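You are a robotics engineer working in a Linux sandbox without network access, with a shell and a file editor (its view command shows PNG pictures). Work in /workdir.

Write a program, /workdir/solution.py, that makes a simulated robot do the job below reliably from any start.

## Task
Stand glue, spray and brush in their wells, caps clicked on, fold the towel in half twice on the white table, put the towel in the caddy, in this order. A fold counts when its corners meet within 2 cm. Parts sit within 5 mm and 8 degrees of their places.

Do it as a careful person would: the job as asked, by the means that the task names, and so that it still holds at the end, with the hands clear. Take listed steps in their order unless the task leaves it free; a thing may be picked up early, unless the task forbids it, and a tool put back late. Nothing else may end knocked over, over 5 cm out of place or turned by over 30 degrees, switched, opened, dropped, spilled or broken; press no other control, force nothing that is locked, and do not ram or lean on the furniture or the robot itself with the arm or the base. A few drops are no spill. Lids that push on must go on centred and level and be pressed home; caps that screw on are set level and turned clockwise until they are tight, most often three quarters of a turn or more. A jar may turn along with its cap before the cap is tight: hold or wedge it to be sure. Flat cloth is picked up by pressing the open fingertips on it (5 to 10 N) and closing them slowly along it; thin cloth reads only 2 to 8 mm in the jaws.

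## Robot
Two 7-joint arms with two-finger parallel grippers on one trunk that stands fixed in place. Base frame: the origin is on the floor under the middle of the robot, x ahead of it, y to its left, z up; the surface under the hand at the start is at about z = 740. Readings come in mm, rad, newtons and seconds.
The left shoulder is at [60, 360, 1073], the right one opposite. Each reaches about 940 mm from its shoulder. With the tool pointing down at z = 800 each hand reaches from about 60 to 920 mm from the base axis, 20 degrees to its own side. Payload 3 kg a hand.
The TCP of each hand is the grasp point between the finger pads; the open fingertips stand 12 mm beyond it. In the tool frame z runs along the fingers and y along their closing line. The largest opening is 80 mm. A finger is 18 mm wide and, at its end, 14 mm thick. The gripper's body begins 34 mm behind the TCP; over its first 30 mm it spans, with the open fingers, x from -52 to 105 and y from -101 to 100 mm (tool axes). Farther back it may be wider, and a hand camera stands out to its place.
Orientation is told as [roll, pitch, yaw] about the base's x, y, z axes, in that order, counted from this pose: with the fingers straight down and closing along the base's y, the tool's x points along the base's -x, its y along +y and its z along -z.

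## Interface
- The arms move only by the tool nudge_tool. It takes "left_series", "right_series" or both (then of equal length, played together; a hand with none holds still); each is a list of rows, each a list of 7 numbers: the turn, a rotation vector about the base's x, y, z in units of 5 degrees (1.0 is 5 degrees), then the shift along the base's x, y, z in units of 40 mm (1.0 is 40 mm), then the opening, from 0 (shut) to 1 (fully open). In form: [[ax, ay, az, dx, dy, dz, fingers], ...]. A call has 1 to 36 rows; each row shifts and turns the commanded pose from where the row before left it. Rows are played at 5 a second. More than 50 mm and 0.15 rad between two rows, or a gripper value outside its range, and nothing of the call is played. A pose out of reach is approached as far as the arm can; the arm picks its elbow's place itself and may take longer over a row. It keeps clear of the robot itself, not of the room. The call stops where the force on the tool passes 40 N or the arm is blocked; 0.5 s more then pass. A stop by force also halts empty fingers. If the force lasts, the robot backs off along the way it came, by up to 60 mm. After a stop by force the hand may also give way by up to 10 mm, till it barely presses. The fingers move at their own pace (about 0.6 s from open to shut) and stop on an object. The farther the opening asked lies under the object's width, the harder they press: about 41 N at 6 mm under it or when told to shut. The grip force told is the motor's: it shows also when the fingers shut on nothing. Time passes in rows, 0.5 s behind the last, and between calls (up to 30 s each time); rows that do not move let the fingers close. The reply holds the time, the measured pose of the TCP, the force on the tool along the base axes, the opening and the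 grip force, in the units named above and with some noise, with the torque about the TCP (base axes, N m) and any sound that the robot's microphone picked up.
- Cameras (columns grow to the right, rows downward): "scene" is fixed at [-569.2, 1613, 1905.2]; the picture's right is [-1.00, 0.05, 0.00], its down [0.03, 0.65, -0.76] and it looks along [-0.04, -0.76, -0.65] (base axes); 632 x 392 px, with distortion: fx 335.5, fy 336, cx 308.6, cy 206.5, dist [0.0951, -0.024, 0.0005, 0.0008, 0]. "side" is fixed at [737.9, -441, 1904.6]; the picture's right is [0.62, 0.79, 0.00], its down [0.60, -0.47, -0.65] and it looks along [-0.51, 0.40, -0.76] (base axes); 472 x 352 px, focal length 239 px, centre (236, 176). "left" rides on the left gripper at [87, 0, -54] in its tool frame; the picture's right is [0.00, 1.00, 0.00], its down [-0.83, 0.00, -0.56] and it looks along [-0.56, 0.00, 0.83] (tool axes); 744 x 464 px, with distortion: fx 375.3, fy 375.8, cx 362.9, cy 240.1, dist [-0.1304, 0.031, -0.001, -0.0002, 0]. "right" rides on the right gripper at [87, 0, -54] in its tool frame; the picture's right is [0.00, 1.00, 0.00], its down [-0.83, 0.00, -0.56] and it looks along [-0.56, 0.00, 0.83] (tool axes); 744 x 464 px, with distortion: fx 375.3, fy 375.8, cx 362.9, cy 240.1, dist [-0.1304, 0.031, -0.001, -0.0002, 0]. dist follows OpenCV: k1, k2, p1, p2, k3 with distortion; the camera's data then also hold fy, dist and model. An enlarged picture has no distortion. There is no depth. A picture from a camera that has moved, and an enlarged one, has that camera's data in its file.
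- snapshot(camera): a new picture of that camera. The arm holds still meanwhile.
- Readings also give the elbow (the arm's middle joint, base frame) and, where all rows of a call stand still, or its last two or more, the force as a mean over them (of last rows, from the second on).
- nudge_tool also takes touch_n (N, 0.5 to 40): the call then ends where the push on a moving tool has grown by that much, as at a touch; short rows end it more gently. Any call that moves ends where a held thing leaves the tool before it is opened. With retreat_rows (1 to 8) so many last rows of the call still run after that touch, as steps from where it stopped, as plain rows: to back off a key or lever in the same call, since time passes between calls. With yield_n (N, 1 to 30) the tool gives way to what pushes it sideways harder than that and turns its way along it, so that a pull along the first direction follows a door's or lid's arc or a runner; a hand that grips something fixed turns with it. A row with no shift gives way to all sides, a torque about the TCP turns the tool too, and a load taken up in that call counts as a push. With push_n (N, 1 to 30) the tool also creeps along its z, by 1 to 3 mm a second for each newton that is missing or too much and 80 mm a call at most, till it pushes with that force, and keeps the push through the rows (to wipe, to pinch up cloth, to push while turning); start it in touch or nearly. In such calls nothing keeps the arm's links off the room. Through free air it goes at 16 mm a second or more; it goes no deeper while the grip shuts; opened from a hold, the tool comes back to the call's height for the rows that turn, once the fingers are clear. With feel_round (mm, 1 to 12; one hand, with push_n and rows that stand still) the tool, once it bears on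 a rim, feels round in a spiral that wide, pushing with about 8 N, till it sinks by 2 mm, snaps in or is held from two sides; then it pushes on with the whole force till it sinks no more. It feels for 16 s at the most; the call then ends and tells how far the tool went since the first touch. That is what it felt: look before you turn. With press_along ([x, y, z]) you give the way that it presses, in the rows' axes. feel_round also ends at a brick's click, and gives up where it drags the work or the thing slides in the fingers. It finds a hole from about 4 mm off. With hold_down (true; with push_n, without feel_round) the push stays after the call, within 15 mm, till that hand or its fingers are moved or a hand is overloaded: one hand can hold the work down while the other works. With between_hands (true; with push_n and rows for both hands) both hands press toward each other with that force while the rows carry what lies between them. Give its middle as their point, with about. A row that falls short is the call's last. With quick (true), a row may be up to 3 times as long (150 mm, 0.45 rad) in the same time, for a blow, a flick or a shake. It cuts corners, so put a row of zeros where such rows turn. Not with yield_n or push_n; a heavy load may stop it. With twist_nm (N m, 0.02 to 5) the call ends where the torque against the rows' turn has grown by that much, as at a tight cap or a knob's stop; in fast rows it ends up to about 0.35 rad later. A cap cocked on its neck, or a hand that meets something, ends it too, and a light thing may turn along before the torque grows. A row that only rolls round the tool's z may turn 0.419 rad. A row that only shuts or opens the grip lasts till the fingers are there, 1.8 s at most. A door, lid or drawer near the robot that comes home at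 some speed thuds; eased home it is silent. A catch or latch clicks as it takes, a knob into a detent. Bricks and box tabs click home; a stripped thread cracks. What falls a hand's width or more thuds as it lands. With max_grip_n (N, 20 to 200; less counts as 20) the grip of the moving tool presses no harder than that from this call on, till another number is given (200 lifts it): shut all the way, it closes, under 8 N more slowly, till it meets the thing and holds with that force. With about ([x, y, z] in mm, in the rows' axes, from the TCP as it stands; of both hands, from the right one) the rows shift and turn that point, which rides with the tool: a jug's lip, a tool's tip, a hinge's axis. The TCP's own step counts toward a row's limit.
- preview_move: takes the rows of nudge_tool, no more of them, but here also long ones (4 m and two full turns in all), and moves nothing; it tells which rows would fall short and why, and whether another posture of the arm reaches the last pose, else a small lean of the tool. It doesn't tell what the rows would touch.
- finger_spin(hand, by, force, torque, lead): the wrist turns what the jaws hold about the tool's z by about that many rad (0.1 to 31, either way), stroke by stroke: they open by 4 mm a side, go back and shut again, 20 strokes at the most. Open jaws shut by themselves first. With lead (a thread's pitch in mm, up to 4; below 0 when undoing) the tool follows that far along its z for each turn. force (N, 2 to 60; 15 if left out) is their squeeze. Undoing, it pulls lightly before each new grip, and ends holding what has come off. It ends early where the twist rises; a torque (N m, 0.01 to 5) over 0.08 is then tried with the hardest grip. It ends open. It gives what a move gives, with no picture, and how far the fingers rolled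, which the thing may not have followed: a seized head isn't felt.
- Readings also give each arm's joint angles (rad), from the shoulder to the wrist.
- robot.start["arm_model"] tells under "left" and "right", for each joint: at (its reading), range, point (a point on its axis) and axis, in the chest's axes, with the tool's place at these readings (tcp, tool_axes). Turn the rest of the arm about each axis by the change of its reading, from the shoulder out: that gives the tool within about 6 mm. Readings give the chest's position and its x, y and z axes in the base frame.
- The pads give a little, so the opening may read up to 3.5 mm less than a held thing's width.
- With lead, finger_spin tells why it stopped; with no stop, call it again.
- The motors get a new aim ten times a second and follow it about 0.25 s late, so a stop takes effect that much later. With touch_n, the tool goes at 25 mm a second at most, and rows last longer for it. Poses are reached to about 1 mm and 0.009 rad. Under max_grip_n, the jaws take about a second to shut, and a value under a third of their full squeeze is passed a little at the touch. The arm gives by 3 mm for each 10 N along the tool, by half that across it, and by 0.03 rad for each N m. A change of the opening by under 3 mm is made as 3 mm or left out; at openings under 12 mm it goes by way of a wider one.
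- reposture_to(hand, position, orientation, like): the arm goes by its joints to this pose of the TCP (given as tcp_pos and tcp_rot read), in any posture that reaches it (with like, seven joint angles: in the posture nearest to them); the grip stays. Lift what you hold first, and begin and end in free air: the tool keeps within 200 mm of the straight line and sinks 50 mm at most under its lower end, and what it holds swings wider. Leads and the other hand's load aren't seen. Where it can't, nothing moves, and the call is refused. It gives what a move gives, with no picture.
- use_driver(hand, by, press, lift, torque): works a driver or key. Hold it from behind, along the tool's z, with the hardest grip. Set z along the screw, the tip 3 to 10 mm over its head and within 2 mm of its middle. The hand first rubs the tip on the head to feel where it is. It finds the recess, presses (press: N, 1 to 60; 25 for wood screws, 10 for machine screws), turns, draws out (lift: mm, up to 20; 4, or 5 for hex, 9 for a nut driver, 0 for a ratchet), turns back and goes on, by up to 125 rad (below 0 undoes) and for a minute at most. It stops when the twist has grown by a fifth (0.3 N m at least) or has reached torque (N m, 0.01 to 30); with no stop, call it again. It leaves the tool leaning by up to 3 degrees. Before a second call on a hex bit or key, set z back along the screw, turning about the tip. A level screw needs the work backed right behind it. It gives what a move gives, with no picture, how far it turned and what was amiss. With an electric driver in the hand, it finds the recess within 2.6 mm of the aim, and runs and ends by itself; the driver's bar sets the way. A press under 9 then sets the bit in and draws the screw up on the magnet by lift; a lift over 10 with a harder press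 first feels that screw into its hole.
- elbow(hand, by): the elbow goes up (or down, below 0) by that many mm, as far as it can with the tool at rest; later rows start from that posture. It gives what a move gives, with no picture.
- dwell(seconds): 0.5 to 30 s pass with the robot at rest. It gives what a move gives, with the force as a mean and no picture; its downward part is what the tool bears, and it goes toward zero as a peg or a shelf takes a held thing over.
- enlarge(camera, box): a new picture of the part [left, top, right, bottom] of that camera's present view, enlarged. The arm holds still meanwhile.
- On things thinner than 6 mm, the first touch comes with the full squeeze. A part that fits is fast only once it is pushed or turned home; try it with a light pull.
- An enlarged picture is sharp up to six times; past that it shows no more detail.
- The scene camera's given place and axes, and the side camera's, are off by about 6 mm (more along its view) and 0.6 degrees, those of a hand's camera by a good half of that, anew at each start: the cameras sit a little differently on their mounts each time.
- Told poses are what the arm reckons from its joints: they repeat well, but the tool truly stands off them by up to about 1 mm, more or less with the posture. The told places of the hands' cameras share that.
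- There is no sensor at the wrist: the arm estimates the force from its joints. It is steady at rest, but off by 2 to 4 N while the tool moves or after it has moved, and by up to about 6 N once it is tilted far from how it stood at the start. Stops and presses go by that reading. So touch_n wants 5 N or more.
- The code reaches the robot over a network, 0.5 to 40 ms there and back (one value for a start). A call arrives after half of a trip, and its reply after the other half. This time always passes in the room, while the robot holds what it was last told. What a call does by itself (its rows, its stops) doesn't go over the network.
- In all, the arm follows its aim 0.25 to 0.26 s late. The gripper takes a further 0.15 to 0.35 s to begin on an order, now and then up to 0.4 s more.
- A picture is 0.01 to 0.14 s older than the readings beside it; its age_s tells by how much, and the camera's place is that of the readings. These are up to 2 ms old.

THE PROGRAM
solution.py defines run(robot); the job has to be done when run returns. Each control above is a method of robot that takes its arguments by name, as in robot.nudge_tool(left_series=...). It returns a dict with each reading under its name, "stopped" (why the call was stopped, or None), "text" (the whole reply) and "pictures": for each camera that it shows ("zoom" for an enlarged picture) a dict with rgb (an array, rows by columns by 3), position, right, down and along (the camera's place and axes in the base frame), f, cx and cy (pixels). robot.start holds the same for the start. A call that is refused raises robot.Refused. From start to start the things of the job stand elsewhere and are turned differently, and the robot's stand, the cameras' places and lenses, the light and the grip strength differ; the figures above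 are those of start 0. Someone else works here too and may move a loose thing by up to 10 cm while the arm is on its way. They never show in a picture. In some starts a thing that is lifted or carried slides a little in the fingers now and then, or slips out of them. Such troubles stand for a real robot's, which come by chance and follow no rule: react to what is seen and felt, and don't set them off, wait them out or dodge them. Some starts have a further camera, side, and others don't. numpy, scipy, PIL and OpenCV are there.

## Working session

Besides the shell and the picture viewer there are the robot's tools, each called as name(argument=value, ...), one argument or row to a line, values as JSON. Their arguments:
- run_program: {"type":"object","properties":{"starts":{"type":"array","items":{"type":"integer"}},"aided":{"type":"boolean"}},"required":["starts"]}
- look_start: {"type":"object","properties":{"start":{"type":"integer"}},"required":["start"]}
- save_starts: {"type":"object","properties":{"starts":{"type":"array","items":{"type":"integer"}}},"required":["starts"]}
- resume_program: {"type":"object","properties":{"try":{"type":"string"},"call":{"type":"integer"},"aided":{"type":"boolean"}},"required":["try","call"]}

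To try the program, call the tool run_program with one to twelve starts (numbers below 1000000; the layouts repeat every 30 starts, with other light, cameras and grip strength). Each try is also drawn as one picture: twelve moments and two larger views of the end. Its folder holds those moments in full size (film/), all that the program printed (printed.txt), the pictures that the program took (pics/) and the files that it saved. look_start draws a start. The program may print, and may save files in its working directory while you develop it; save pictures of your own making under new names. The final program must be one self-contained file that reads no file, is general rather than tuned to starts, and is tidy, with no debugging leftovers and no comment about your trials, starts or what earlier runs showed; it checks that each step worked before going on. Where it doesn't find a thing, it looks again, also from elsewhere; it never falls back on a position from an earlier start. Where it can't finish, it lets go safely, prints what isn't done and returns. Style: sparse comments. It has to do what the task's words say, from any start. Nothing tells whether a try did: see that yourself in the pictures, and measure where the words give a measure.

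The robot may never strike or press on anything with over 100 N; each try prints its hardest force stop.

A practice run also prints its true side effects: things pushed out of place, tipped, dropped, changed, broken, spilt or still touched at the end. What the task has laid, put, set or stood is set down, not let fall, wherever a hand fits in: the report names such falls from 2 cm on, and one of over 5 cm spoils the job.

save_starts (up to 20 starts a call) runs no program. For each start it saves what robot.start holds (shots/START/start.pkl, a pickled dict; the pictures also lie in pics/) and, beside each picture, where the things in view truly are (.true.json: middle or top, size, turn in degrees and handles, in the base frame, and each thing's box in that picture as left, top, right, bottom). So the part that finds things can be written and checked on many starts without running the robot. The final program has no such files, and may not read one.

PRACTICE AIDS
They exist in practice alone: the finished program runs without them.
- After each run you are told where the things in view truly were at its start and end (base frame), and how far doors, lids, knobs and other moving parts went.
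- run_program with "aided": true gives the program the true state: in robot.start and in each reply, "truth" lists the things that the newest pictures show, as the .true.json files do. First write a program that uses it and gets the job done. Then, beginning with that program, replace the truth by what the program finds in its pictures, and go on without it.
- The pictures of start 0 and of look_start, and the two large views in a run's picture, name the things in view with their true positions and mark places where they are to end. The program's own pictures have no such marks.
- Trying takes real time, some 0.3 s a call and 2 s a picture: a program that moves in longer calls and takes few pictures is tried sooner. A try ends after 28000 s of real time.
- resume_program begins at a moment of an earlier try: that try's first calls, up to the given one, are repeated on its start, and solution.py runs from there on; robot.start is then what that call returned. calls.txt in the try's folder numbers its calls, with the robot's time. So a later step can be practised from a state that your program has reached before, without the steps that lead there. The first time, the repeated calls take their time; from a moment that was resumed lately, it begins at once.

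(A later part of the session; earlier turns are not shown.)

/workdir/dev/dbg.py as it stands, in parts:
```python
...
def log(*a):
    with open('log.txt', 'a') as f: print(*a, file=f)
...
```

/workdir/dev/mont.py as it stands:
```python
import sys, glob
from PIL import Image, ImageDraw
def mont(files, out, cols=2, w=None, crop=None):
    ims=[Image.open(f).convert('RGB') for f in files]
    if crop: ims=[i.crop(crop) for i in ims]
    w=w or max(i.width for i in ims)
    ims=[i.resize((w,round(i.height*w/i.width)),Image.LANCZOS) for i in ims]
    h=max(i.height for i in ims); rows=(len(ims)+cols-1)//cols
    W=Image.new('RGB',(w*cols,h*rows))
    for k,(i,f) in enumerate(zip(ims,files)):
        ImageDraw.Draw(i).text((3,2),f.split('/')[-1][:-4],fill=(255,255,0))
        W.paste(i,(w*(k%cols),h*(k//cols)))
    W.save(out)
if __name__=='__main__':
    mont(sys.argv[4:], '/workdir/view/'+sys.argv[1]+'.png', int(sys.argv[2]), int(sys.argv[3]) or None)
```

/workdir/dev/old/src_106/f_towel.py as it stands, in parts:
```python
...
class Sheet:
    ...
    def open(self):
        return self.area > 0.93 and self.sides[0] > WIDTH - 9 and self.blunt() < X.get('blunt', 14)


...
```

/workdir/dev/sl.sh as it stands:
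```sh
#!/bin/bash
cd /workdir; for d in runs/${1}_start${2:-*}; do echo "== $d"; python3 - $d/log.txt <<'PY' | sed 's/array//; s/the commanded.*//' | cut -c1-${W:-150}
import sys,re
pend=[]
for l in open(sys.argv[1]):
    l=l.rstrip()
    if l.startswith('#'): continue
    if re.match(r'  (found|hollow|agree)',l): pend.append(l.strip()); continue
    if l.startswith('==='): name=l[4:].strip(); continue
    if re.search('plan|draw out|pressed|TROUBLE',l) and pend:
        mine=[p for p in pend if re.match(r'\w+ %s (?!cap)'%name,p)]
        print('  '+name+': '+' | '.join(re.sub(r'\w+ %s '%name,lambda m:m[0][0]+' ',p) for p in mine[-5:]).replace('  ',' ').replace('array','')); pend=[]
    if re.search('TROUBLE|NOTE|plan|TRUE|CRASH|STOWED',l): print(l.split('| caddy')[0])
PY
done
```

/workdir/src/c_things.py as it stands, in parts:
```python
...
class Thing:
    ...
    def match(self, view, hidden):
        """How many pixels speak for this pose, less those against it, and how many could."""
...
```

```bash
cd /workdir; ls runs/113_start43 | head -80; grep -v '^#' runs/113_start43/log.txt | cut -c1-200 | sed -n 1,110p
```

```text
calls.txt
dbg_024_pre.jpg
dbg_030_held.jpg
dbg_035_hover.jpg
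dbg_080_pre.jpg
dbg_086_held.jpg
dbg_105_pre.jpg
dbg_111_held.jpg
dbg_116_hover.jpg
dbg_136_pre.jpg
dbg_142_held.jpg
dbg_147_hover.jpg
dbg_155_hover.jpg
dbg_162_hover.jpg
dbg_361_pre.jpg
dbg_367_held.jpg
dbg_372_hover.jpg
dbg_380_hover.jpg
film
film.png
log.txt
pics
printed.txt
solution.py
  find 0.36 0.69 [390. 223. 339.]
  tune 414 447 [-5.4   1.75  0.66 -0.1   0.03  0.06] [390.5 223.2 339.6]
  caddy 88 100 [390.9 223.2 339.8]
  caddy 77 99 [390.7 222.9 339.7]
  stowed? glue [ 0.48 -0.82 -1.01]
  stowed? spray [ 0.48 -0.81 -1.01]
  stowed? brush [ 0.48 -1.  ]
  agree glue 0.67 [468. 253.]
  found glue (array([467.9, 253.2, 785.8]), 0, 0)
  agree spray 0.5 [353. 296.]
  found spray (array([352.8, 296.4, 792. ]), 0, 0)
  agree brush 0.81 [354. 169. 340.]
  found brush (array([367.1, 164.3, 751.6]), 90, -20)
  agree glue cap 0.71 [332. 241.]
  hollow glue cap 1 0.97 -0.0
  hollow glue cap 1 0.88 -0.01
  found glue cap (array([332.3, 240.6, 757.4]), 0, 0)
  agree spray cap 0.74 [447. 197.]
  hollow spray cap 1 0.88 0.02
  hollow spray cap 1 0.81 0.01
  found spray cap (array([446.9, 196.7, 760. ]), 0, 0)
===  glue
  plan direct left [-65.   0.   0.] [-65.   0.   0.]
  pre glue [-1.2  0.7  0. ] 0.85
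   ERR glue [-0.2  1.9  0.5] lean 0.0 true 0 
   ERR glue [0.1 1.9 0.5] lean 0.2 true 0 
  gauge [-0.1  0.2  0.2] 0.1 0.95 0.95
   ERR glue [-0.5  1.8  0.8] lean 0.2 true 0 
  caddy 28 28 [391.1 224.9 339.7]
  off [ 0.3  0.5 31.2] 0.2
   ERR glue [0.3 1.7 0.7] lean 0.2 true 0 
  left 0.1
  caddy 85 99 [390.7 222.7 339.7]
  caddy 77 99 [390.8 222.9 339.6]
  stowed? glue [ 0.15  0.54 -0.71]
  stowed? spray [ 0.48 -0.81 -1.01]
  stowed? brush [ 0.48 -1.  ]
  agree spray 0.49 [353. 296.]
  found spray (array([353.1, 296.2, 792. ]), 0, 0)
  agree brush 0.8 [354. 169. 340.]
  found brush (array([366.9, 163.8, 751.6]), 90, -20)
  agree glue cap 0.72 [333. 240.]
  hollow glue cap 1 0.97 -0.0
  hollow glue cap 1 0.88 -0.01
  found glue cap (array([332.6, 239.9, 757.4]), 0, 0)
  agree spray cap 0.74 [447. 196.]
  hollow spray cap 1 0.88 0.03
  hollow spray cap 1 0.81 0.03
  found spray cap (array([446.5, 196. , 760. ]), 0, 0)
===  spray
  plan indirect right [86.  0.  0.] [86.  0.  0.]
  pre spray [-1.8  1.9  0. ] 0.63
   ERR spray [-1.6  2.1  0.7] lean 0.0 true 0 
   ERR spray [-0.6  2.3  0.7] lean 0.4 true 1 
  caddy 96 107 [390.9 222.8 339.6]
  caddy 92 108 [389.3 223.2 339. ]
  stowed? glue [ 0.15  0.79 -0.47]
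  stowed? spray [ 0.48 -1.28 -1.  ]
  stowed? brush [ 0.48 -1.  ]
  agree spray 0.74 [390. 212.]
  found spray (array([389.7, 211.7, 792. ]), 0, 0)
  agree brush 0.7 [355. 169. 340.]
  found brush (array([368.1, 164.4, 751.6]), 90, -20)
  agree glue cap 0.69 [332. 240.]
  hollow glue cap 1 0.89 -0.0
  hollow glue cap 1 0.82 -0.03
  found glue cap (array([332. , 240.2, 757.4]), 0, 0)
  agree spray cap 0.76 [446. 197.]
  hollow spray cap 1 0.82 0.01
  hollow spray cap 1 0.88 0.01
  found spray cap (array([446.2, 196.7, 760. ]), 0, 0)
===  spray
  plan direct left [-44.   0.   0.] [-29.   0.   0.]
  pre spray [-1.2  1.2  0. ] 0.79
   ERR spray [0.5 1.9 0.7] lean 0.0 true 0 
   ERR spray [-0.5  1.8  0.7] lean 0.1 true 0 
  gauge [ 0.5  0.2 -1.1] 0.6 0.91 0.92
   ERR spray [-0.4  1.9  1.4] lean 0.4 true 0 
  caddy 23 23 [389.9 224.4 339.3]
  off [-0.1  0.2 29.4] 0.4
   ERR spray [-0.8  2.   1.1] lean 0.4 true 0 
  left 0.4
  caddy 79 100 [390.8 223.7 339.8]
  caddy 89 101 [390.8 222.9 339.6]
  stowed? glue [ 0.15  0.54 -0.7 ]
  stowed? spray [ 0.15  0.65 -0.57]
  stowed? brush [ 0.48 -1.  ]
  agree brush 0.81 [354. 169. 340.]
  found brush (array([366.9, 164.4, 751.6]), 90, -20)
  agree glue cap 0.67 [332. 241.]
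  hollow glue cap 1 0.97 0.0
  hollow glue cap 1 0.88 -0.01
  found glue cap (array([332.3, 240.6, 757.4]), 0, 0)
  agree spray cap 0.74 [447. 197.]
  hollow spray cap 1 0.88 0.03
  hollow spray cap 1 0.81 0.02
  found spray cap (array([446.7, 197.1, 760. ]), 0, 0)
===  brush
  plan direct left [-200.  -15.    0.] [-65.  75.  -0.]
  pre brush [1.1 1.7 0. ] 0.89
   ERR brush [ 1.8  1.5 -0.4] lean 90.0 true 90 
   ERR brush [ 0.7  0.9 -0.1] lean 91.0 true 90 
  gauge [-0.3  0.2 -0.2] 0.4 0.87 0.88
   ERR brush [0.6 2.2 0.2] lean 1.2 true 0 
  caddy 22 22 [391.2 222.8 339.7]
  off [ 0.5 -0.3 29.7] 0.1
   ERR brush [-0.   1.4  0.2] lean 0.1 true 1 
  left 27.8
  gauge [0. 0. 0.] 0.0 0.92 0.92
   ERR brush [-0.   1.2 -0.7] lean 0.1 true 1 
```

```bash
cd /workdir; W=200 bash dev/sl.sh 113 47 | head -60; W=200 bash dev/sl.sh 113 48 | head -80
```

```text
== runs/113_start47
  glue: a 0.78 [558. 128.] | f (([557.8, 127.8, 785.8]), 0, 0)
  plan direct left [-60.   0.   0.] [-60.   0.   0.]
  spray: a 0.7 [670. 77.] | f (([670. , 77.2, 792. ]), 0, 0)
  plan direct left [-45.   0.   0.] [-45.   0.   0.]
  brush: a 0.82 [677. 204. 515.] | f (([664.1, 210.3, 751.6]), 90, 155)
  plan direct left [-25. -15.   0.] [-115.   75.    0.]
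TROUBLE the brush slipped out
   TRUE brush [517.0, 59.0, 796.0] tilt 11 yaw 156.0 
  brush: f None | a 0.9 [492.  8. 240.] | f (([484.6, -4.4, 747.6]), 90, -120) | a 0.26 [513. 52. 38. 21. 62. 25.] | f None
  plan direct left [ 60. -15.   0.] [75. 75. -0.]
TROUBLE the brush is no longer where it was seen
   TRUE brush [517.0, 59.0, 796.0] tilt 11 yaw 156.0 
  brush: f None | a 0.81 [492.  8. 240.] | f (([484.9, -4.4, 747.6]), 90, -120) | a -0.69 [604. 90. 372.] | f None
  plan direct left [ 60. -15.   0.] [75. 75. -0.]
TROUBLE the brush is no longer where it was seen
   TRUE brush [517.0, 59.0, 796.0] tilt 11 yaw 156.0 
  brush: f None | a 0.89 [492.  8. 240.] | f (([485.4, -3.8, 747.6]), 90, -120) | a 0.5 [503. 52. 40. 36. 68. 30.] | f (([506.9, 55.4, 800.5]), 23, 40)
  plan direct left [40.  0.  0.] [-50. -22.   0.]
TROUBLE the brush is no longer where it was seen
   TRUE brush [517.0, 59.0, 796.0] tilt 11 yaw 156.0 
  brush: f None | a 0.89 [491.  8. 240.] | f (([483.9, -4.6, 747.6]), 90, -120) | a -0.4 [591. 73. 340.] | f None
  plan direct left [ 60. -15.   0.] [75. 75. -0.]
TROUBLE the brush is no longer where it was seen
   TRUE brush [517.0, 59.0, 796.0] tilt 11 yaw 156.0 
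  glue cap: a 0.65 [695. 133.] | h 1 0.89 0.0 | h 1 0.96 0.01 | f (([695.2, 132.6, 757.4]), 0, 0)
  plan direct left [-40.   0.   0.] [-40.   0.   0.]
  spray cap: a 0.74 [584. 183.] | h 1 0.91 0.03 | h 1 0.98 0.03 | f (([583.7, 183. , 760. ]), 0, 0)
  plan direct left [-39.   0.   0.] [-39.   0.   0.]
  brush: f None | a 0.87 [492.  8. 240.] | f (([485.1, -4. , 747.6]), 90, -120) | a 0.28 [519. 55. 40. 19. 68.  5.] | f None
  plan direct left [ 60. -15.   0.] [75. 75. -0.]
TROUBLE the brush is no longer where it was seen
   TRUE brush [517.0, 59.0, 796.0] tilt 11 yaw 156.0 
  brush: f None | a 0.87 [492.  9. 240.] | f (([485.4, -3.1, 747.6]), 90, -120) | a 0.21 [511. 53. 32. 23. 58.  5.] | f None
  plan direct left [ 60. -15.   0.] [75. 75. -0.]
TROUBLE the brush is no longer where it was seen
   TRUE brush [517.0, 59.0, 796.0] tilt 11 yaw 156.0 
NOTE straightened left [ 0.9  0.1 -0.2  2.3  0.   0.8  0.2]
  brush: f None | a 0.8 [492.  5. 240.] | f (([485. , -6.7, 747.6]), 90, -120) | a -0.42 [573. 73. 380.] | f None
  plan direct right [ 60. -15.   0.] [135.  75.   0.]
TROUBLE the brush is no longer where it was seen
   TRUE brush [517.0, 59.0, 796.0] tilt 11 yaw 156.0 
  brush: f None | a 0.84 [490.  9. 235.] | f (([482. , -2.3, 747.6]), 90, -125) | a 0.2 [512. 53. 32. 21. 60.  5.] | f None
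  plan direct left [ 55. -15.   0.] [70. 75. -0.]
TROUBLE the brush is no longer where it was seen
   TRUE brush [517.0, 59.0, 796.0] tilt 11 yaw 156.0 
NOTE straightened left [ 0.6  0.1  0.2  2.3 -0.   0.8  0.1]
  brush: f None | a 0.87 [489.  8. 235.] | f (([481.4, -3.6, 747.6]), 90, -125) | a 0.28 [516. 52. 40. 20. 65. 25.] | f None
  plan direct right [ 55. -15.   0.] [115.  75.  -0.]
TROUBLE the brush is no longer where it was seen
   TRUE brush [517.0, 59.0, 796.0] tilt 11 yaw 156.0 
== runs/113_start48
  glue: a 0.72 [572. 125.] | f (([571.8, 125.4, 785.8]), 0, 0)
  plan direct left [-60.   0.   0.] [-60.   0.   0.]
TROUBLE the left hand was stopped on its way: stopped in row 10 (left hand): the held thing left the tool; 
   TRUE glue [512.0, 2.0, 771.0] tilt 68 yaw 39.0 
  glue: f None | a 0.65 [523. -19. 500.] | f (([517.9, -14.5, 757.4]), 90, 140) | a 0.4 [526. -14. 128.] | f (([522.2, -8.5, 757.4]), 90, 128)
NOTE draw out glue
TROUBLE the fingers can't get there
   TRUE glue [512.0, 2.0, 771.0] tilt 68 yaw 39.0 
  glue: f None | a 0.63 [523. -19. 140.] | f (([518. , -14.5, 757.4]), 90, 140) | a 0.73 [522. -9. 128.  0. 18.  5.] | f (([518.4, -3.5, 759.5]), 72, 128)
NOTE draw out glue
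TROUBLE the fingers can't get there
   TRUE glue [512.0, 2.0, 771.0] tilt 68 yaw 39.0 
  glue: a 0.51 [517. -5. 490.  9. 20.  0.] | f (([ 5.129e+02, -4.000e-01, 7.687e+02]), 70, 130) | a 0.84 [517. -4. 130. 11. 20.  5.] | f (([513.2,  0.8, 770.8]), 70, 130)
NOTE draw out glue
TROUBLE the fingers can't get there
   TRUE glue [512.0, 2.0, 771.0] tilt 68 yaw 39.0 
  glue: f None | a 0.65 [524. -19. 500.] | f (([518.5, -14.6, 757.4]), 90, 140) | a 0.75 [523. -9. 488. -1. 18.  0.] | f (([519.1, -3.4, 758.5]), 72, 127)
NOTE draw out glue
TROUBLE the fingers can't get there
   TRUE glue [512.0, 2.0, 771.0] tilt 68 yaw 39.0 
  spray: a 0.68 [544.  8.] | f (([543.9,  8.3, 792. ]), 0, 0)
  plan direct left [-56.   0.   0.] [-56.   0.   0.]
TROUBLE the spray slipped out
   TRUE spray [487.0, 62.0, 821.0] tilt 30 yaw 66.0 
  spray: a 0.83 [604. 136. 148.] | f (([594.5, 142.5, 760.8]), 90, 148) | a 0.87 [604. 135. 148.] | f (([594.2, 141.1, 760.8]), 90, 148)
NOTE draw out spray
  spray: a 0.81 [607. 137. 150.] | f (([597.6, 142.4, 760.8]), 90, 150) | a 0.8 [608. 136. 150.] | f (([598.1, 141.4, 760.8]), 90, 150)
  plan direct left [-30. -15.  -0.] [15. 75. -0.]
TROUBLE the fingers missed the spray
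   TRUE spray [596.0, 139.0, 760.0] tilt 90 yaw 62.0 
NOTE straightened left [ 0.3  0.2  0.1  2.1 -0.   0.8 -1.7]
  spray: a 0.76 [607. 134. 152.] | f (([596.8, 139.6, 760.8]), 90, 152) | a 0.78 [606. 134. 152.] | f (([596.3, 139.2, 760.8]), 90, 152)
  plan direct right [-27.  -8.   0.] [153.  82.   0.]
TROUBLE the fingers missed the spray
   TRUE spray [595.0, 135.0, 760.0] tilt 90 yaw 62.0 
  spray: a 0.77 [605. 131. 512.] | f (([595. , 135.8, 760.8]), 90, 152) | a 0.8 [606. 130. 512.] | f (([596. , 135.4, 760.8]), 90, 152)
  plan direct left [-28. -15.   0.] [ 2. 75. -0.]
TROUBLE the fingers missed the spray
   TRUE spray [594.0, 132.0, 760.0] tilt 90 yaw 63.0 
  brush: a 0.83 [661. 10. 75.] | f (([664.2, 23.6, 751.6]), 90, 75)
  plan direct left [-105.  -15.    0.] [45. 75.  0.]
NOTE felt 4.1
  glue: a 0.9 [557.  7. 105.] | f (([554.9, 14.1, 757.4]), 90, 105) | a 0.91 [557.  7. 105.] | f (([555. , 13.5, 757.4]), 90, 105)
NOTE draw out glue
  glue: f None | a 0.78 [577. 13. 468.] | f (([575. , 19.2, 757.4]), 90, 108) | a 0.69 [577. 13. 108.] | f (([575.1, 20. , 757.4]), 90, 108)
NOTE draw out glue
  glue: f None | a 0.73 [595. 19. 105.] | f (([593.5, 25.6, 757.4]), 90, 105) | a 0.77 [595. 20. 108.] | f (([593.3, 26.3, 757.4]), 90, 108)
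  plan direct right [-72.  -8.  -0.] [168.  82.   0.]
NOTE no well
NOTE felt -0.1
  glue cap: a 0.76 [630. -11.] | h 1 0.81 0.01 | h 1 0.8 -0.02 | f (([630.3, -11.4, 757.4]), 0, 0)
  plan direct left [-53.   0.   0.] [-53.   0.   0.]
  spray: a 0.73 [604. 127. 152.] | f (([593.5, 131.8, 760.8]), 90, 152) | a 0.81 [604. 126. 152.] | f (([594. , 131.1, 760.8]), 90, 152)
  plan indirect left [-208.    0.    0.] [-42.   0.   0.]
TROUBLE the fingers missed the spray
   TRUE spray [592.0, 129.0, 760.0] tilt 90 yaw 64.0 
  spray: a 0.73 [603. 124. 155.] | f (([592.5, 128.5, 760.8]), 90, 155) | a 0.8 [603. 124. 515.] | f (([593. , 128.4, 760.8]), 90, 155)
  plan indirect left [-205.    0.    0.] [-55.   0.   0.]
TROUBLE the fingers missed the spray
   TRUE spray [592.0, 126.0, 760.0] tilt 90 yaw 64.0 
  spray: a 0.81 [602. 122. 155.] | f (([591.7, 127.2, 760.8]), 90, 155) | a 0.8 [603. 122. 155.] | f (([592.4, 126.4, 760.8]), 90, 155)
  plan indirect left [-205.    0.    0.] [-55.   0.   0.]
TROUBLE the fingers missed the spray
   TRUE spray [590.0, 124.0, 760.0] tilt 90 yaw 64.0 
  spray: a 0.82 [602. 119. 155.] | f (([591.5, 123.7, 760.8]), 90, 155) | a 0.81 [601. 119. 155.] | f (([591. , 123.8, 760.8]), 90, 155)
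  plan indirect left [-205.    0.    0.] [-55.   0.   0.]
TROUBLE the fingers missed the spray
   TRUE spray [590.0, 121.0, 760.0] tilt 90 yaw 65.0 
  spray: a 0.72 [600. 117. 155.] | f (([589.8, 121.3, 760.8]), 90, 155) | a 0.81 [600. 116. 155.] | f (([590.2, 121.2, 760.8]), 90, 155)
  plan indirect left [-205.    0.    0.] [-55.   0.   0.]
TROUBLE the fingers missed the spray
   TRUE spray [589.0, 119.0, 760.0] tilt 90 yaw 66.0 
NOTE straightened left [ 0.4  0.5  0.   1.2 -0.   1.4 -2.4]
```

```bash
cd /workdir; grep -v '^#' runs/113_start43/log.txt | cut -c1-260 | sed -n 110,135p; sed -n 140,175p runs/113_start43/calls.txt | cut -c1-260; python3 dev/mont.py m 3 620 runs/113_start43/dbg_142_held.jpg runs/113_start43/dbg_147_hover.jpg runs/113_start43/dbg_155_hover.jpg runs/113_start43/dbg_162_hover.jpg
```

```text
   ERR brush [-0.   1.2 -0.7] lean 0.1 true 1 
NOTE felt 16.4
  gauge [-0.3  0.7 -0.1] 1.0 0.82 0.86
   ERR brush [-0.   1.  -0.6] lean 0.9 true 2 
  caddy 2 17 [388.8 219.3 339.7]
  caddy 0 11 [390.7 216.  339.7]
  caddy 3 33 [386.6 232.2 339.7]
  caddy 1 21 [386.8 220.7 339.7]
  caddy 2 21 [397.2 226.  339.7]
  caddy 2 17 [389.  218.3 339.7]
  caddy 10 36 [382.3 230.2 339.7]
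  caddy 0 13 [395.2 218.8 339.7]
  caddy 11 28 [395.7 232.7 339.7]
NOTE no well
  caddy 11 47 [387.  230.3 342. ]
TROUBLE the left hand was stopped on its way: stopped in row 33 (left hand): the force on the tool passed its limit at 40 N (the readings are from after the stop); the commanded pose is now the measured one
   TRUE brush [380.0, 156.0, 825.0] tilt 77 yaw 71.0 | caddy [280.0, 315.0, 809.0] -131.0
  caddy 9 110 [389.6 217.2 347.5]
  caddy 8 110 [391.8 210.1 342.7]
  find 0.06 0.23 [248. 289. 318.]
  find 0.11 0.18 [245. 294. 320.]
  find 0.06 0.05 [306. 220. 324.]
  find 0.01 0.22 [273. 284. 314.]
  find 0.05 0.03 [257. 312. 322.]
  find 0.25 -0.03 [315. 265.  52.]
  caddy 21 110 [311.9 266.   50.3]
140 145.6 s dwell
141 145.7 s snapshot
142 145.8 s snapshot
143 146.0 s preview_move
144 153.1 s nudge_tool
145 154.1 s dwell
146 154.1 s snapshot
147 154.3 s snapshot
148 156.1 s nudge_tool
149 156.9 s nudge_tool
150 157.7 s nudge_tool
151 157.7 s snapshot
152 158.9 s nudge_tool
153 159.9 s dwell
154 159.9 s snapshot
155 160.1 s snapshot
156 166.0 s nudge_tool
157 167.1 s nudge_tool
158 167.2 s preview_move
159 169.0 s nudge_tool
160 170.0 s dwell
161 170.1 s snapshot
162 170.2 s snapshot
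163 170.5 s preview_move
164 177.8 s nudge_tool
165 179.2 s nudge_tool
166 179.2 s snapshot
167 181.3 s nudge_tool
168 182.4 s nudge_tool
169 184.2 s nudge_tool
170 184.2 s preview_move
171 187.9 s nudge_tool
172 189.0 s dwell
173 189.0 s snapshot
174 189.1 s preview_move
175 191.7 s nudge_tool
```

View /workdir/view/m.png

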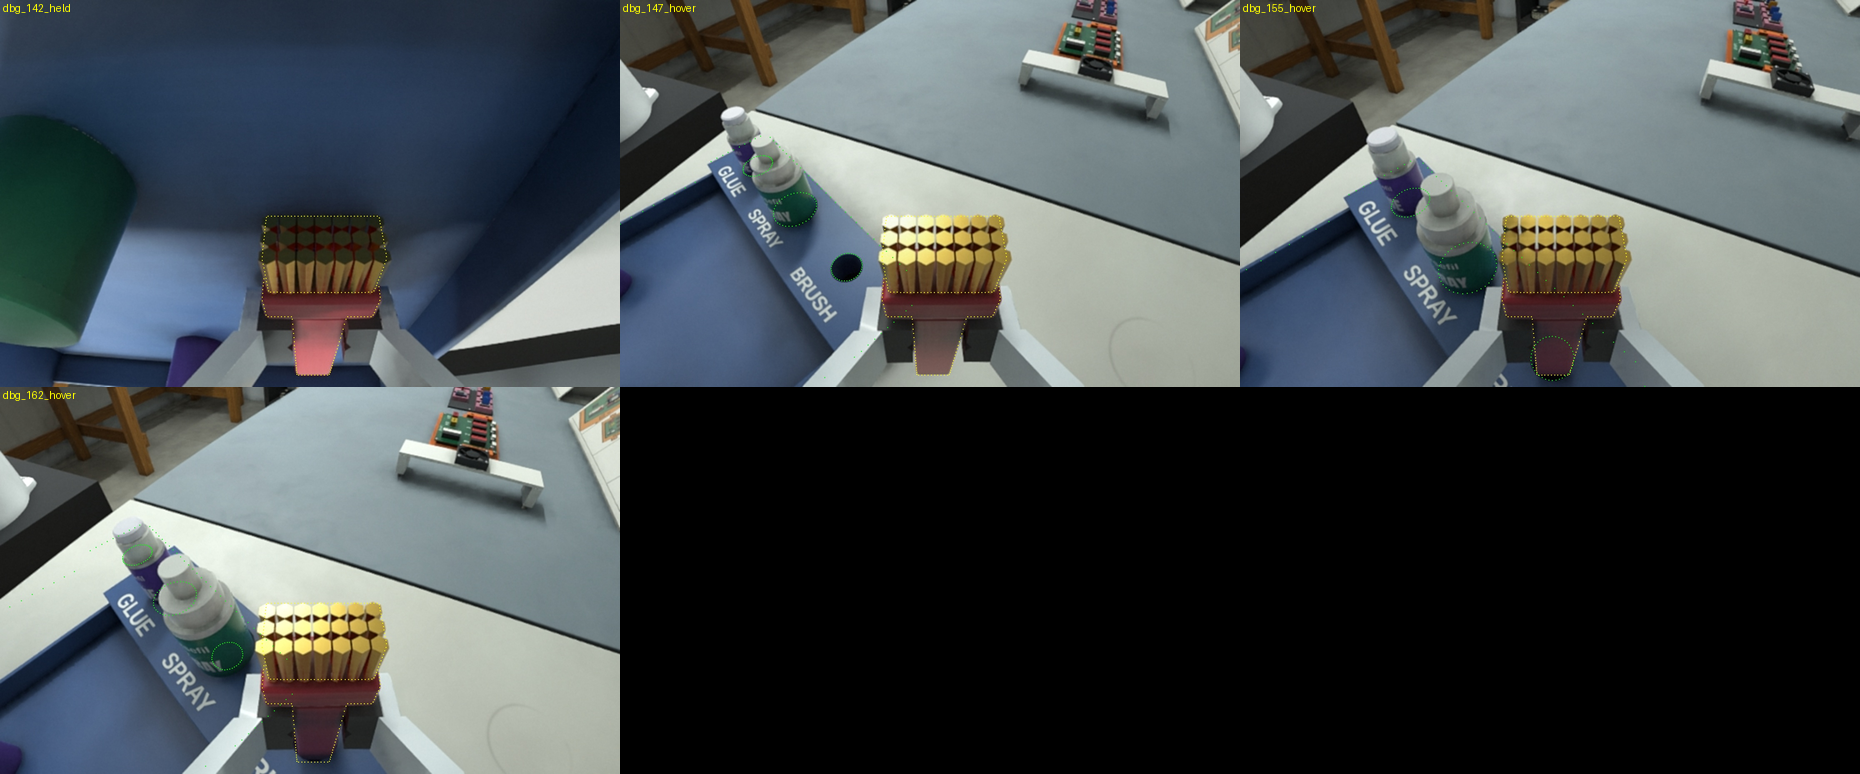

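```bash
cd /workdir; ls runs/113_start47 | head -40; ls runs/113_start47/pics | head -60; grep -v '^#' runs/113_start47/log.txt | cut -c1-220 | sed -n '/===  brush/,$p' | head -50; cat runs/113_start47/printed.txt | tail
```

```text
calls.txt
dbg_024_pre.jpg
dbg_030_held.jpg
dbg_035_hover.jpg
dbg_055_pre.jpg
dbg_061_held.jpg
dbg_066_hover.jpg
dbg_086_pre.jpg
dbg_092_held.jpg
dbg_097_hover.jpg
dbg_144_pre.jpg
dbg_184_pre.jpg
dbg_224_pre.jpg
dbg_264_pre.jpg
dbg_279_pre.jpg
dbg_285_held.jpg
dbg_290_hover.jpg
dbg_311_pre.jpg
dbg_317_held.jpg
dbg_322_hover.jpg
dbg_368_pre.jpg
dbg_408_pre.jpg
dbg_476_pre.jpg
dbg_520_pre.jpg
dbg_587_pre.jpg
film
film.png
log.txt
pics
printed.txt
solution.py
000_left.json
000_left.png
000_right.json
000_right.png
000_scene.json
000_scene.png
000_side.json
000_side.png
003_left.json
003_left.png
007_right.json
007_right.png
013_left.json
013_left.png
017_left.json
017_left.png
022_left.json
022_left.png
027_left.json
027_left.png
028_scene.json
028_scene.png
034_left.json
034_left.png
035_scene.json
035_scene.png
039_left.json
039_left.png
040_scene.json
040_scene.png
044_scene.json
044_scene.png
052_left.json
052_left.png
057_left.json
057_left.png
062_left.json
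062_left.png
063_scene.json
063_scene.png
069_left.json
069_left.png
070_scene.json
070_scene.png
074_left.json
074_left.png
075_scene.json
075_scene.png
079_scene.json
079_scene.png
087_left.json
087_left.png
092_left.json
092_left.png
097_left.json
097_left.png
098_scene.json
098_scene.png
103_left.json
103_left.png
===  brush
  plan direct left [-25. -15.   0.] [-115.   75.    0.]
  pre brush [1.3 0.1 0. ] 0.87
   ERR brush [ 1.2 -1.1 -0.4] lean 90.0 true 90 
   ERR brush [ 0.8  0.8 -0. ] lean 91.0 true 90 
  gauge [ 0.  -0.1  1.2] 0.3 0.89 0.89
   ERR brush [ 0.6 -1.2 -1.1] lean 1.1 true 0 
  caddy 12 12 [636.4 151.5 155.3]
  off [-0.3  0.  30.6] 0.4
   ERR brush [-0.1 -0.8 -0.9] lean 0.4 true 1 
  left 9.6
TROUBLE the brush slipped out
   TRUE brush [517.0, 59.0, 796.0] tilt 11 yaw 156.0 | caddy [637.0, 154.0, 744.0] 156.0
  caddy 88 110 [641.3 150.  155.7]
  caddy 94 110 [637.3 151.6 155.7]
  stowed? glue [ 0.15  0.58 -0.49]
  stowed? spray [ 0.15  0.5  -0.58]
  stowed? brush [0.48 0.05]
  agree brush 0.24 [502.  35.  58.  34.  58.  10.]
  found brush None
  agree glue cap 0.76 [695. 131.]
  hollow glue cap 1 0.84 0.0
  hollow glue cap 1 0.93 0.0
  found glue cap (array([695. , 131.5, 757.4]), 0, 0)
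  agree spray cap 0.7 [583. 183.]
  hollow spray cap 1 0.96 0.03
  hollow spray cap 1 0.93 0.03
  found spray cap (array([583.3, 182.7, 760. ]), 0, 0)
===  brush
  agree brush -0.2 [543.  39. 330.]
  found brush None
  agree brush -0.03 [503.  32. 420.]
  found brush None
  found brush None
  agree brush 0.9 [492.   8. 240.]
  found brush (array([484.6,  -4.4, 747.6]), 90, -120)
  agree brush 0.26 [513.  52.  38.  21.  62.  25.]
  found brush None
  plan direct left [ 60. -15.   0.] [75. 75. -0.]
  pre brush [ 1.  -0.6  0. ] -1.0
   ERR brush [-31.5 -64.  -48.4] lean 90.0 true 11 
TROUBLE the brush is no longer where it was seen
   TRUE brush [517.0, 59.0, 796.0] tilt 11 yaw 156.0 | caddy [637.0, 154.0, 744.0] 156.0
  caddy 84 109 [638.  151.5 155.5]
  caddy 68 109 [636.9 152.4 155.8]
  stowed? glue [ 0.15  0.6  -0.49]
  stowed? spray [ 0.15  0.47 -0.6 ]
  stowed? brush [0.48 0.2 ]
  agree brush 0.22 [486.  40.  32.  27.  55.  20.]
  found brush None
Not done: standing glue, spray and brush in their wells, caps on; folding the towel twice; putting the towel in the caddy (the brush could not be put in place).
```

```bash
cd /workdir; ls runs/113_start48 | head -60; grep -v '^#' runs/113_start48/log.txt | cut -c1-220 | head -90
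```

```text
calls.txt
dbg_024_pre.jpg
dbg_030_held.jpg
dbg_132_pre.jpg
dbg_138_held.jpg
dbg_186_pre.jpg
dbg_220_pre.jpg
dbg_248_pre.jpg
dbg_267_pre.jpg
dbg_273_held.jpg
dbg_278_hover.jpg
dbg_286_hover.jpg
dbg_363_pre.jpg
dbg_369_held.jpg
dbg_375_hover.jpg
dbg_383_hover.jpg
dbg_400_pre.jpg
dbg_406_held.jpg
dbg_411_hover.jpg
dbg_440_pre.jpg
dbg_467_pre.jpg
dbg_506_pre.jpg
dbg_533_pre.jpg
dbg_560_pre.jpg
film
film.png
log.txt
pics
printed.txt
solution.py
  find 0.41 0.69 [611.  51.  75.]
  tune 368 434 [-1.14 -0.71  3.34  0.23 -0.06 -0.11] [609.3  50.   75.3]
  caddy 93 103 [610.2  50.3  75.6]
  caddy 73 104 [609.1  48.9  75.3]
  stowed? glue [ 0.48 -1.03 -1.01]
  stowed? spray [ 0.48 -1.28 -1.02]
  stowed? brush [ 0.48 -1.  ]
  agree glue 0.72 [572. 125.]
  found glue (array([571.8, 125.4, 785.8]), 0, 0)
  agree spray 0.76 [541.   6.]
  found spray (array([541.3,   6.2, 792. ]), 0, 0)
  agree brush 0.71 [669.  21. 435.]
  found brush (array([672.2,  34.4, 751.6]), 90, 75)
  agree glue cap 0.82 [600. -10.]
  hollow glue cap 1 0.85 -0.0
  hollow glue cap 1 0.81 -0.01
  found glue cap (array([600. ,  -9.7, 757.4]), 0, 0)
  agree spray cap 0.75 [631. 109.]
  hollow spray cap 1 0.82 0.03
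  hollow spray cap 1 0.91 0.02
  found spray cap (array([631. , 109.4, 760. ]), 0, 0)
===  glue
  plan direct left [-60.   0.   0.] [-60.   0.   0.]
  pre glue [ 0.2 -0.1  0. ] 0.88
   ERR glue [ 1.1 -0.7  0.5] lean 0.0 true 0 
   ERR glue [ 1.5 -0.7  0.4] lean 1.1 true 0 
TROUBLE the left hand was stopped on its way: stopped in row 10 (left hand): the held thing left the tool; the commanded pose is now the measured one
   TRUE glue [512.0, 2.0, 771.0] tilt 68 yaw 39.0 | caddy [609.0, 52.0, 744.0] 75.0
  caddy 101 110 [610.8  50.   75.3]
  caddy 81 110 [608.8  49.4  74.7]
  stowed? glue [ 0.48 -0.98 -1.01]
  stowed? spray [ 0.48 -0.97 -1.01]
  stowed? brush [ 0.48 -1.  ]
  agree glue 0.2 [584.  -8. 170.  11.  38.   0.]
  found glue None
  agree spray 0.72 [544.   7.]
  found spray (array([543.9,   7. , 792. ]), 0, 0)
  agree brush 0.8 [669.  21.  75.]
  found brush (array([672.3,  35. , 751.6]), 90, 75)
  agree glue cap 0.79 [599. -10.]
  hollow glue cap 1 0.82 -0.02
  hollow glue cap 1 0.84 -0.02
  found glue cap (array([599.2,  -9.9, 757.4]), 0, 0)
  agree spray cap 0.75 [630. 109.]
  hollow spray cap 1 0.87 0.03
  hollow spray cap 1 0.96 0.02
  found spray cap (array([630.3, 108.9, 760. ]), 0, 0)
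===  glue
  agree glue 0.65 [523. -19. 500.]
  found glue (array([517.9, -14.5, 757.4]), 90, 140)
  agree glue 0.4 [526. -14. 128.]
  found glue (array([522.2,  -8.5, 757.4]), 90, 128)
NOTE draw out glue
TROUBLE the fingers can't get there
   TRUE glue [512.0, 2.0, 771.0] tilt 68 yaw 39.0 | caddy [609.0, 52.0, 744.0] 75.0
  caddy 69 110 [609.2  49.7  74.8]
  caddy 90 110 [609.   50.   75.3]
  stowed? glue [ 0.48 -0.72 -1.01]
  stowed? spray [ 0.48 -0.83 -1.01]
  stowed? brush [ 0.48 -1.  ]
  agree glue 0.03 [600. -10.]
  found glue None
  agree spray 0.69 [544.   8.]
  found spray (array([544.2,   8.1, 792. ]), 0, 0)
  agree brush 0.83 [668.  22.  75.]
  found brush (array([671.7,  35.5, 751.6]), 90, 75)
  agree glue cap 0.8 [599.  -9.]
  hollow glue cap 1 0.83 -0.03
  hollow glue cap 1 0.88 -0.01
  found glue cap (array([598.7,  -9.1, 757.4]), 0, 0)
  agree spray cap 0.74 [630. 110.]
  hollow spray cap 1 0.92 0.02
  hollow spray cap 1 0.96 0.04
  found spray cap (array([630.4, 109.6, 760. ]), 0, 0)
===  glue
  agree glue 0.63 [523. -19. 140.]
  found glue (array([518. , -14.5, 757.4]), 90, 140)
  agree glue 0.73 [522.  -9. 128.   0.  18.   5.]
  found glue (array([518.4,  -3.5, 759.5]), 72, 128)
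NOTE draw out glue
TROUBLE the fingers can't get there
   TRUE glue [512.0, 2.0, 771.0] tilt 68 yaw 39.0 | caddy [609.0, 52.0, 744.0] 75.0
  caddy 89 110 [609.2  49.6  75.7]
  caddy 71 110 [609.3  49.1  74.7]
  stowed? glue [ 0.48 -1.1  -1.01]
  stowed? spray [ 0.48 -1.19 -1.02]
  stowed? brush [ 0.48 -1.  ]
  agree glue 0.51 [517.  -5. 490.   9.  20.   0.]
  found glue (array([ 5.129e+02, -4.000e-01,  7.687e+02]), 70, 130)
  agree spray 0.76 [544.   6.]
```

```bash
cd /workdir; ls runs/113_start47/pics | sed -n 60,100p | grep png | tr '\n' ' '; sed -n 96,108p runs/113_start47/calls.txt; grep '^#' runs/113_start47/log.txt | sed -n 28,40p | cut -c1-400; python3 dev/mont.py m 3 620 runs/113_start47/dbg_097_hover.jpg runs/113_start47/pics/12*_left.png runs/113_start47/pics/13*_left.png runs/113_start47/dbg_144_pre.jpg runs/113_start48/dbg_030_held.jpg runs/113_start48/dbg_138_held.jpg runs/113_start48/dbg_186_pre.jpg runs/113_start48/dbg_440_pre.jpg
```

```text
103_left.png 104_scene.png 109_left.png 110_scene.png 114_scene.png 117_left.png 118_side.png 124_left.png 128_left.png 133_left.png 138_left.png 147_left.png 152_left.png 156_left.png 161_left.png 162_scene.png 163_side.png 168_left.png 173_left.png 178_left.png 182_left.png 96 100.7 s snapshot
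97 100.9 s snapshot
98 102.6 s nudge_tool
99 103.5 s nudge_tool
100 104.2 s nudge_tool
101 104.2 s snapshot
102 105.7 s nudge_tool
103 106.7 s dwell
104 106.7 s snapshot
105 106.8 s snapshot
106 108.3 s nudge_tool
107 108.3 s preview_move
108 111.6 s nudge_tool
#28 dwell w0.9 t34.0 | L [558.1, 128.9, 798.8] r[0, 0, -60] F[-0.4, 0.1, -0.5] w25.2 g22 | R [329.7, -560.5, 1020.7] r[0, 0, 0] F[-1.3, 0.0, 0.0] w80.1 g0
#29 snapshot w1.1 {'camera': 'left'}
#30 snapshot w0.9 {'camera': 'scene'}
#31 preview_move w0.3 every row is in reach
#32 nudge_tool w2.7 t36.8 | L [643.9, -8.6, 853.0] r[0, 0, -60] F[-0.5, 0.1, -1.4] w25.2 g22
#33 dwell w0.8 t37.8 | L [643.8, -8.5, 852.7] r[0, 0, -60] F[-0.5, -0.1, -1.7] w25.2 g22 | R [330.0, -560.2, 1020.7] r[0, 0, 0] F[-0.7, 0.5, -0.7] w80.1 g0
#34 snapshot w0.8 {'camera': 'left'}
#35 snapshot w0.8 {'camera': 'scene'}
#36 nudge_tool w0.9 t38.9 | L [642.4, -5.7, 843.3] r[0, -1, -60] F[-0.2, -1.0, -1.0] w25.2 g22
#37 nudge_tool w0.9 t39.8 | L [642.3, -6.4, 835.8] r[0, 0, -60] F[0.4, -0.8, -0.7] w25.2 g22
#38 nudge_tool w0.8 t40.5 | L [641.7, -5.6, 829.4] r[-1, 0, -60] F[-0.3, -0.9, 0.0] w25.2 g22
#39 snapshot w0.7 {'camera': 'scene'}
#40 nudge_tool w2.4 t43.1 | L [641.2, -5.6, 799.0] r[-1, 0, -60] F[-1.4, -0.1, 1.0] w25.2 g22 !! stopped in row 9 (left hand): the force on the tool changed by as much as was asked; the commanded pose now lies on the row's line, as far along as the tool got
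```

View /workdir/view/m.png

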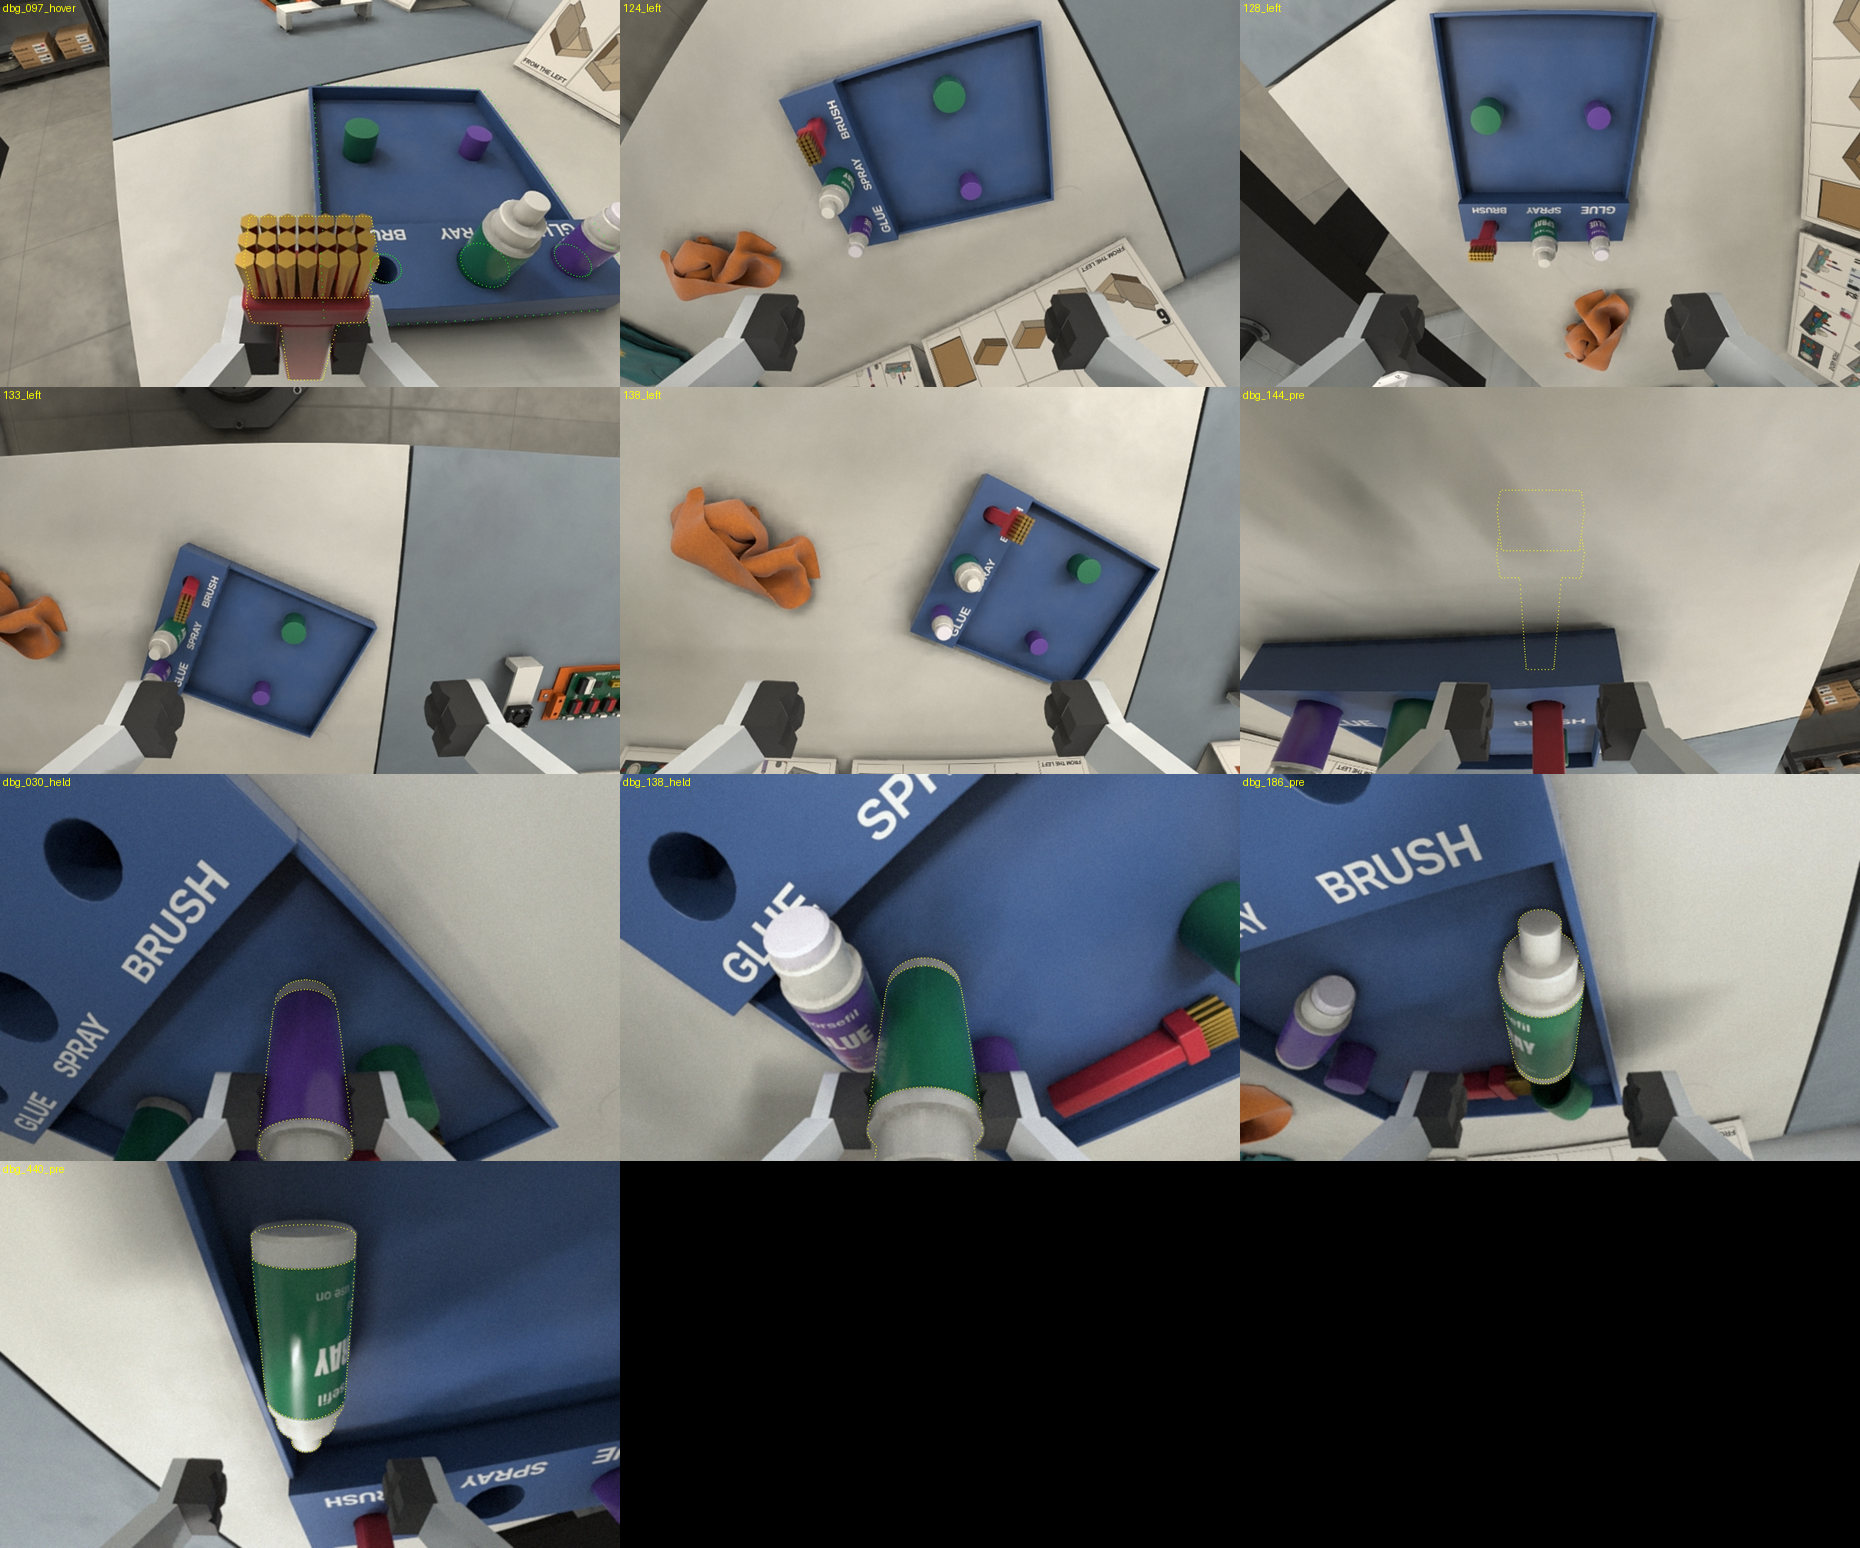

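```bash
cd /workdir; cat > dev/t12.py <<'E'
import re,glob,sys
rows=[]
for d in sorted(glob.glob('runs/*_start*')):
    try: L=open(d+'/log.txt').read().split('\n')
    except: continue
    cad=None;name=None;plan=None;ev=[]
    for l in L:
        if l.startswith('#'): continue
        m=re.match(r'  caddy \d+ \d+ \[ *([-\d.]+) +([-\d.]+) +([-\d.]+) *\]',l)
        if m and name!='brush_in': cad=float(m[3])
        if l.startswith('==='):
            name=l[4:].strip(); plan=None
        m=re.match(r'  plan direct (\w+) \[.*\] \[ *([-\d.]+) +([-\d.]+)',l)
        if m and name=='brush':
            plan=[d[5:],m[1],abs((float(m[2])-cad+45)%90-45),[]]; rows.append(plan)
        if plan and re.match('  left|NOTE felt|TROUBLE|NOTE slid',l): plan[3].append(l.strip()[:28])
rows=[r for r in rows if int(r[0][:3])>=40 and r[3] and r[3][0].startswith(('left','NOTE'))]
for r in sorted(rows,key=lambda r:r[2]): print(r[0],r[1],round(r[2]),r[3])
E
python3 dev/t12.py | awk 'NR%1==0' | cut -c1-120 | tail -150
```

```text
107_start30 left 0 ['left -0.4']
088_start17 left 0 ['left -0.4']
107_start38 left 0 ['left 29.0', 'NOTE felt 27.5', 'NOTE slid [ 1. 15.  4.] 10', 'left 30.4', 'NOTE felt 3.3']
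113_start47 left 0 ['left 9.6', 'TROUBLE the brush slipped ou']
088_start10 left 0 ['left -2.3']
113_start53 left 0 ['NOTE slid [ 3. 10.  2.] 6', 'left 3.9']
087_start1 left 0 ['left -0.4']
085_start8 left 1 ['left -0.9']
088_start7 left 1 ['left 1.0']
107_start33 left 1 ['left -0.2']
088_start25 left 1 ['left -0.1']
107_start37 left 1 ['left 1.3']
113_start49 left 1 ['left 2.1']
107_start31 left 1 ['left 0.8']
086_start1 left 2 ['left -0.2']
107_start40 left 2 ['left 1.4']
113_start45 left 2 ['left -0.2']
113_start42 right 5 ['left 0.8']
087_start5 left 9 ['left -0.7']
107_start35 left 9 ['NOTE slid [ -8. -14.   0.] 9', 'left 30.2', 'NOTE felt 28.8', 'left 29.7', 'NOTE felt 28.8', 'left 
087_start7 left 12 ['left 28.9', 'NOTE felt 0.9']
088_start22 left 13 ['left 29.2', 'NOTE felt 1.7']
088_start16 left 14 ['left -0.1']
085_start14 left 14 ['left 0.4']
113_start44 left 14 ['left 30.2', 'NOTE felt 3.1']
113_start52 left 14 ['left -0.9']
113_start46 left 14 ['left 26.4', 'NOTE felt -1.4']
086_start3 right 14 ['left -0.4']
107_start39 left 14 ['left 27.8', 'NOTE felt -0.2']
113_start43 left 16 ['left 28.6', 'NOTE felt 0.3']
107_start35 left 16 ['left 26.8', 'NOTE felt -0.8']
113_start50 left 16 ['left 29.5', 'NOTE felt 1.8']
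113_start51 left 16 ['left 0.3']
087_start9 left 22 ['left 29.0', 'NOTE felt 1.6']
107_start41 left 26 ['NOTE slid [-3. 13.  3.] 7', 'left 32.6', 'NOTE felt 4.5']
088_start21 left 28 ['left 26.7', 'NOTE felt -0.5']
085_start11 left 28 ['left 30.8', 'NOTE felt 2.6']
107_start41 left 28 ['left 28.6', 'NOTE felt 28.7', 'left 28.7', 'NOTE felt 28.5', 'left 28.5', 'NOTE slid [-4. 13.  2.]
113_start48 left 29 ['left 31.8', 'NOTE felt 4.1']
085_start2 left 30 ['left 28.6', 'NOTE felt 1.2']
107_start34 right 31 ['left 29.2', 'NOTE felt 0.2']
088_start3 left 39 ['left 29.7', 'NOTE felt 16.3']
088_start3 left 43 ['left 24.2', 'NOTE felt -4.0']
107_start36 left 44 ['left 0.4']
113_start43 left 45 ['left 27.8', 'NOTE felt 16.4', 'TROUBLE the left hand was st']
```

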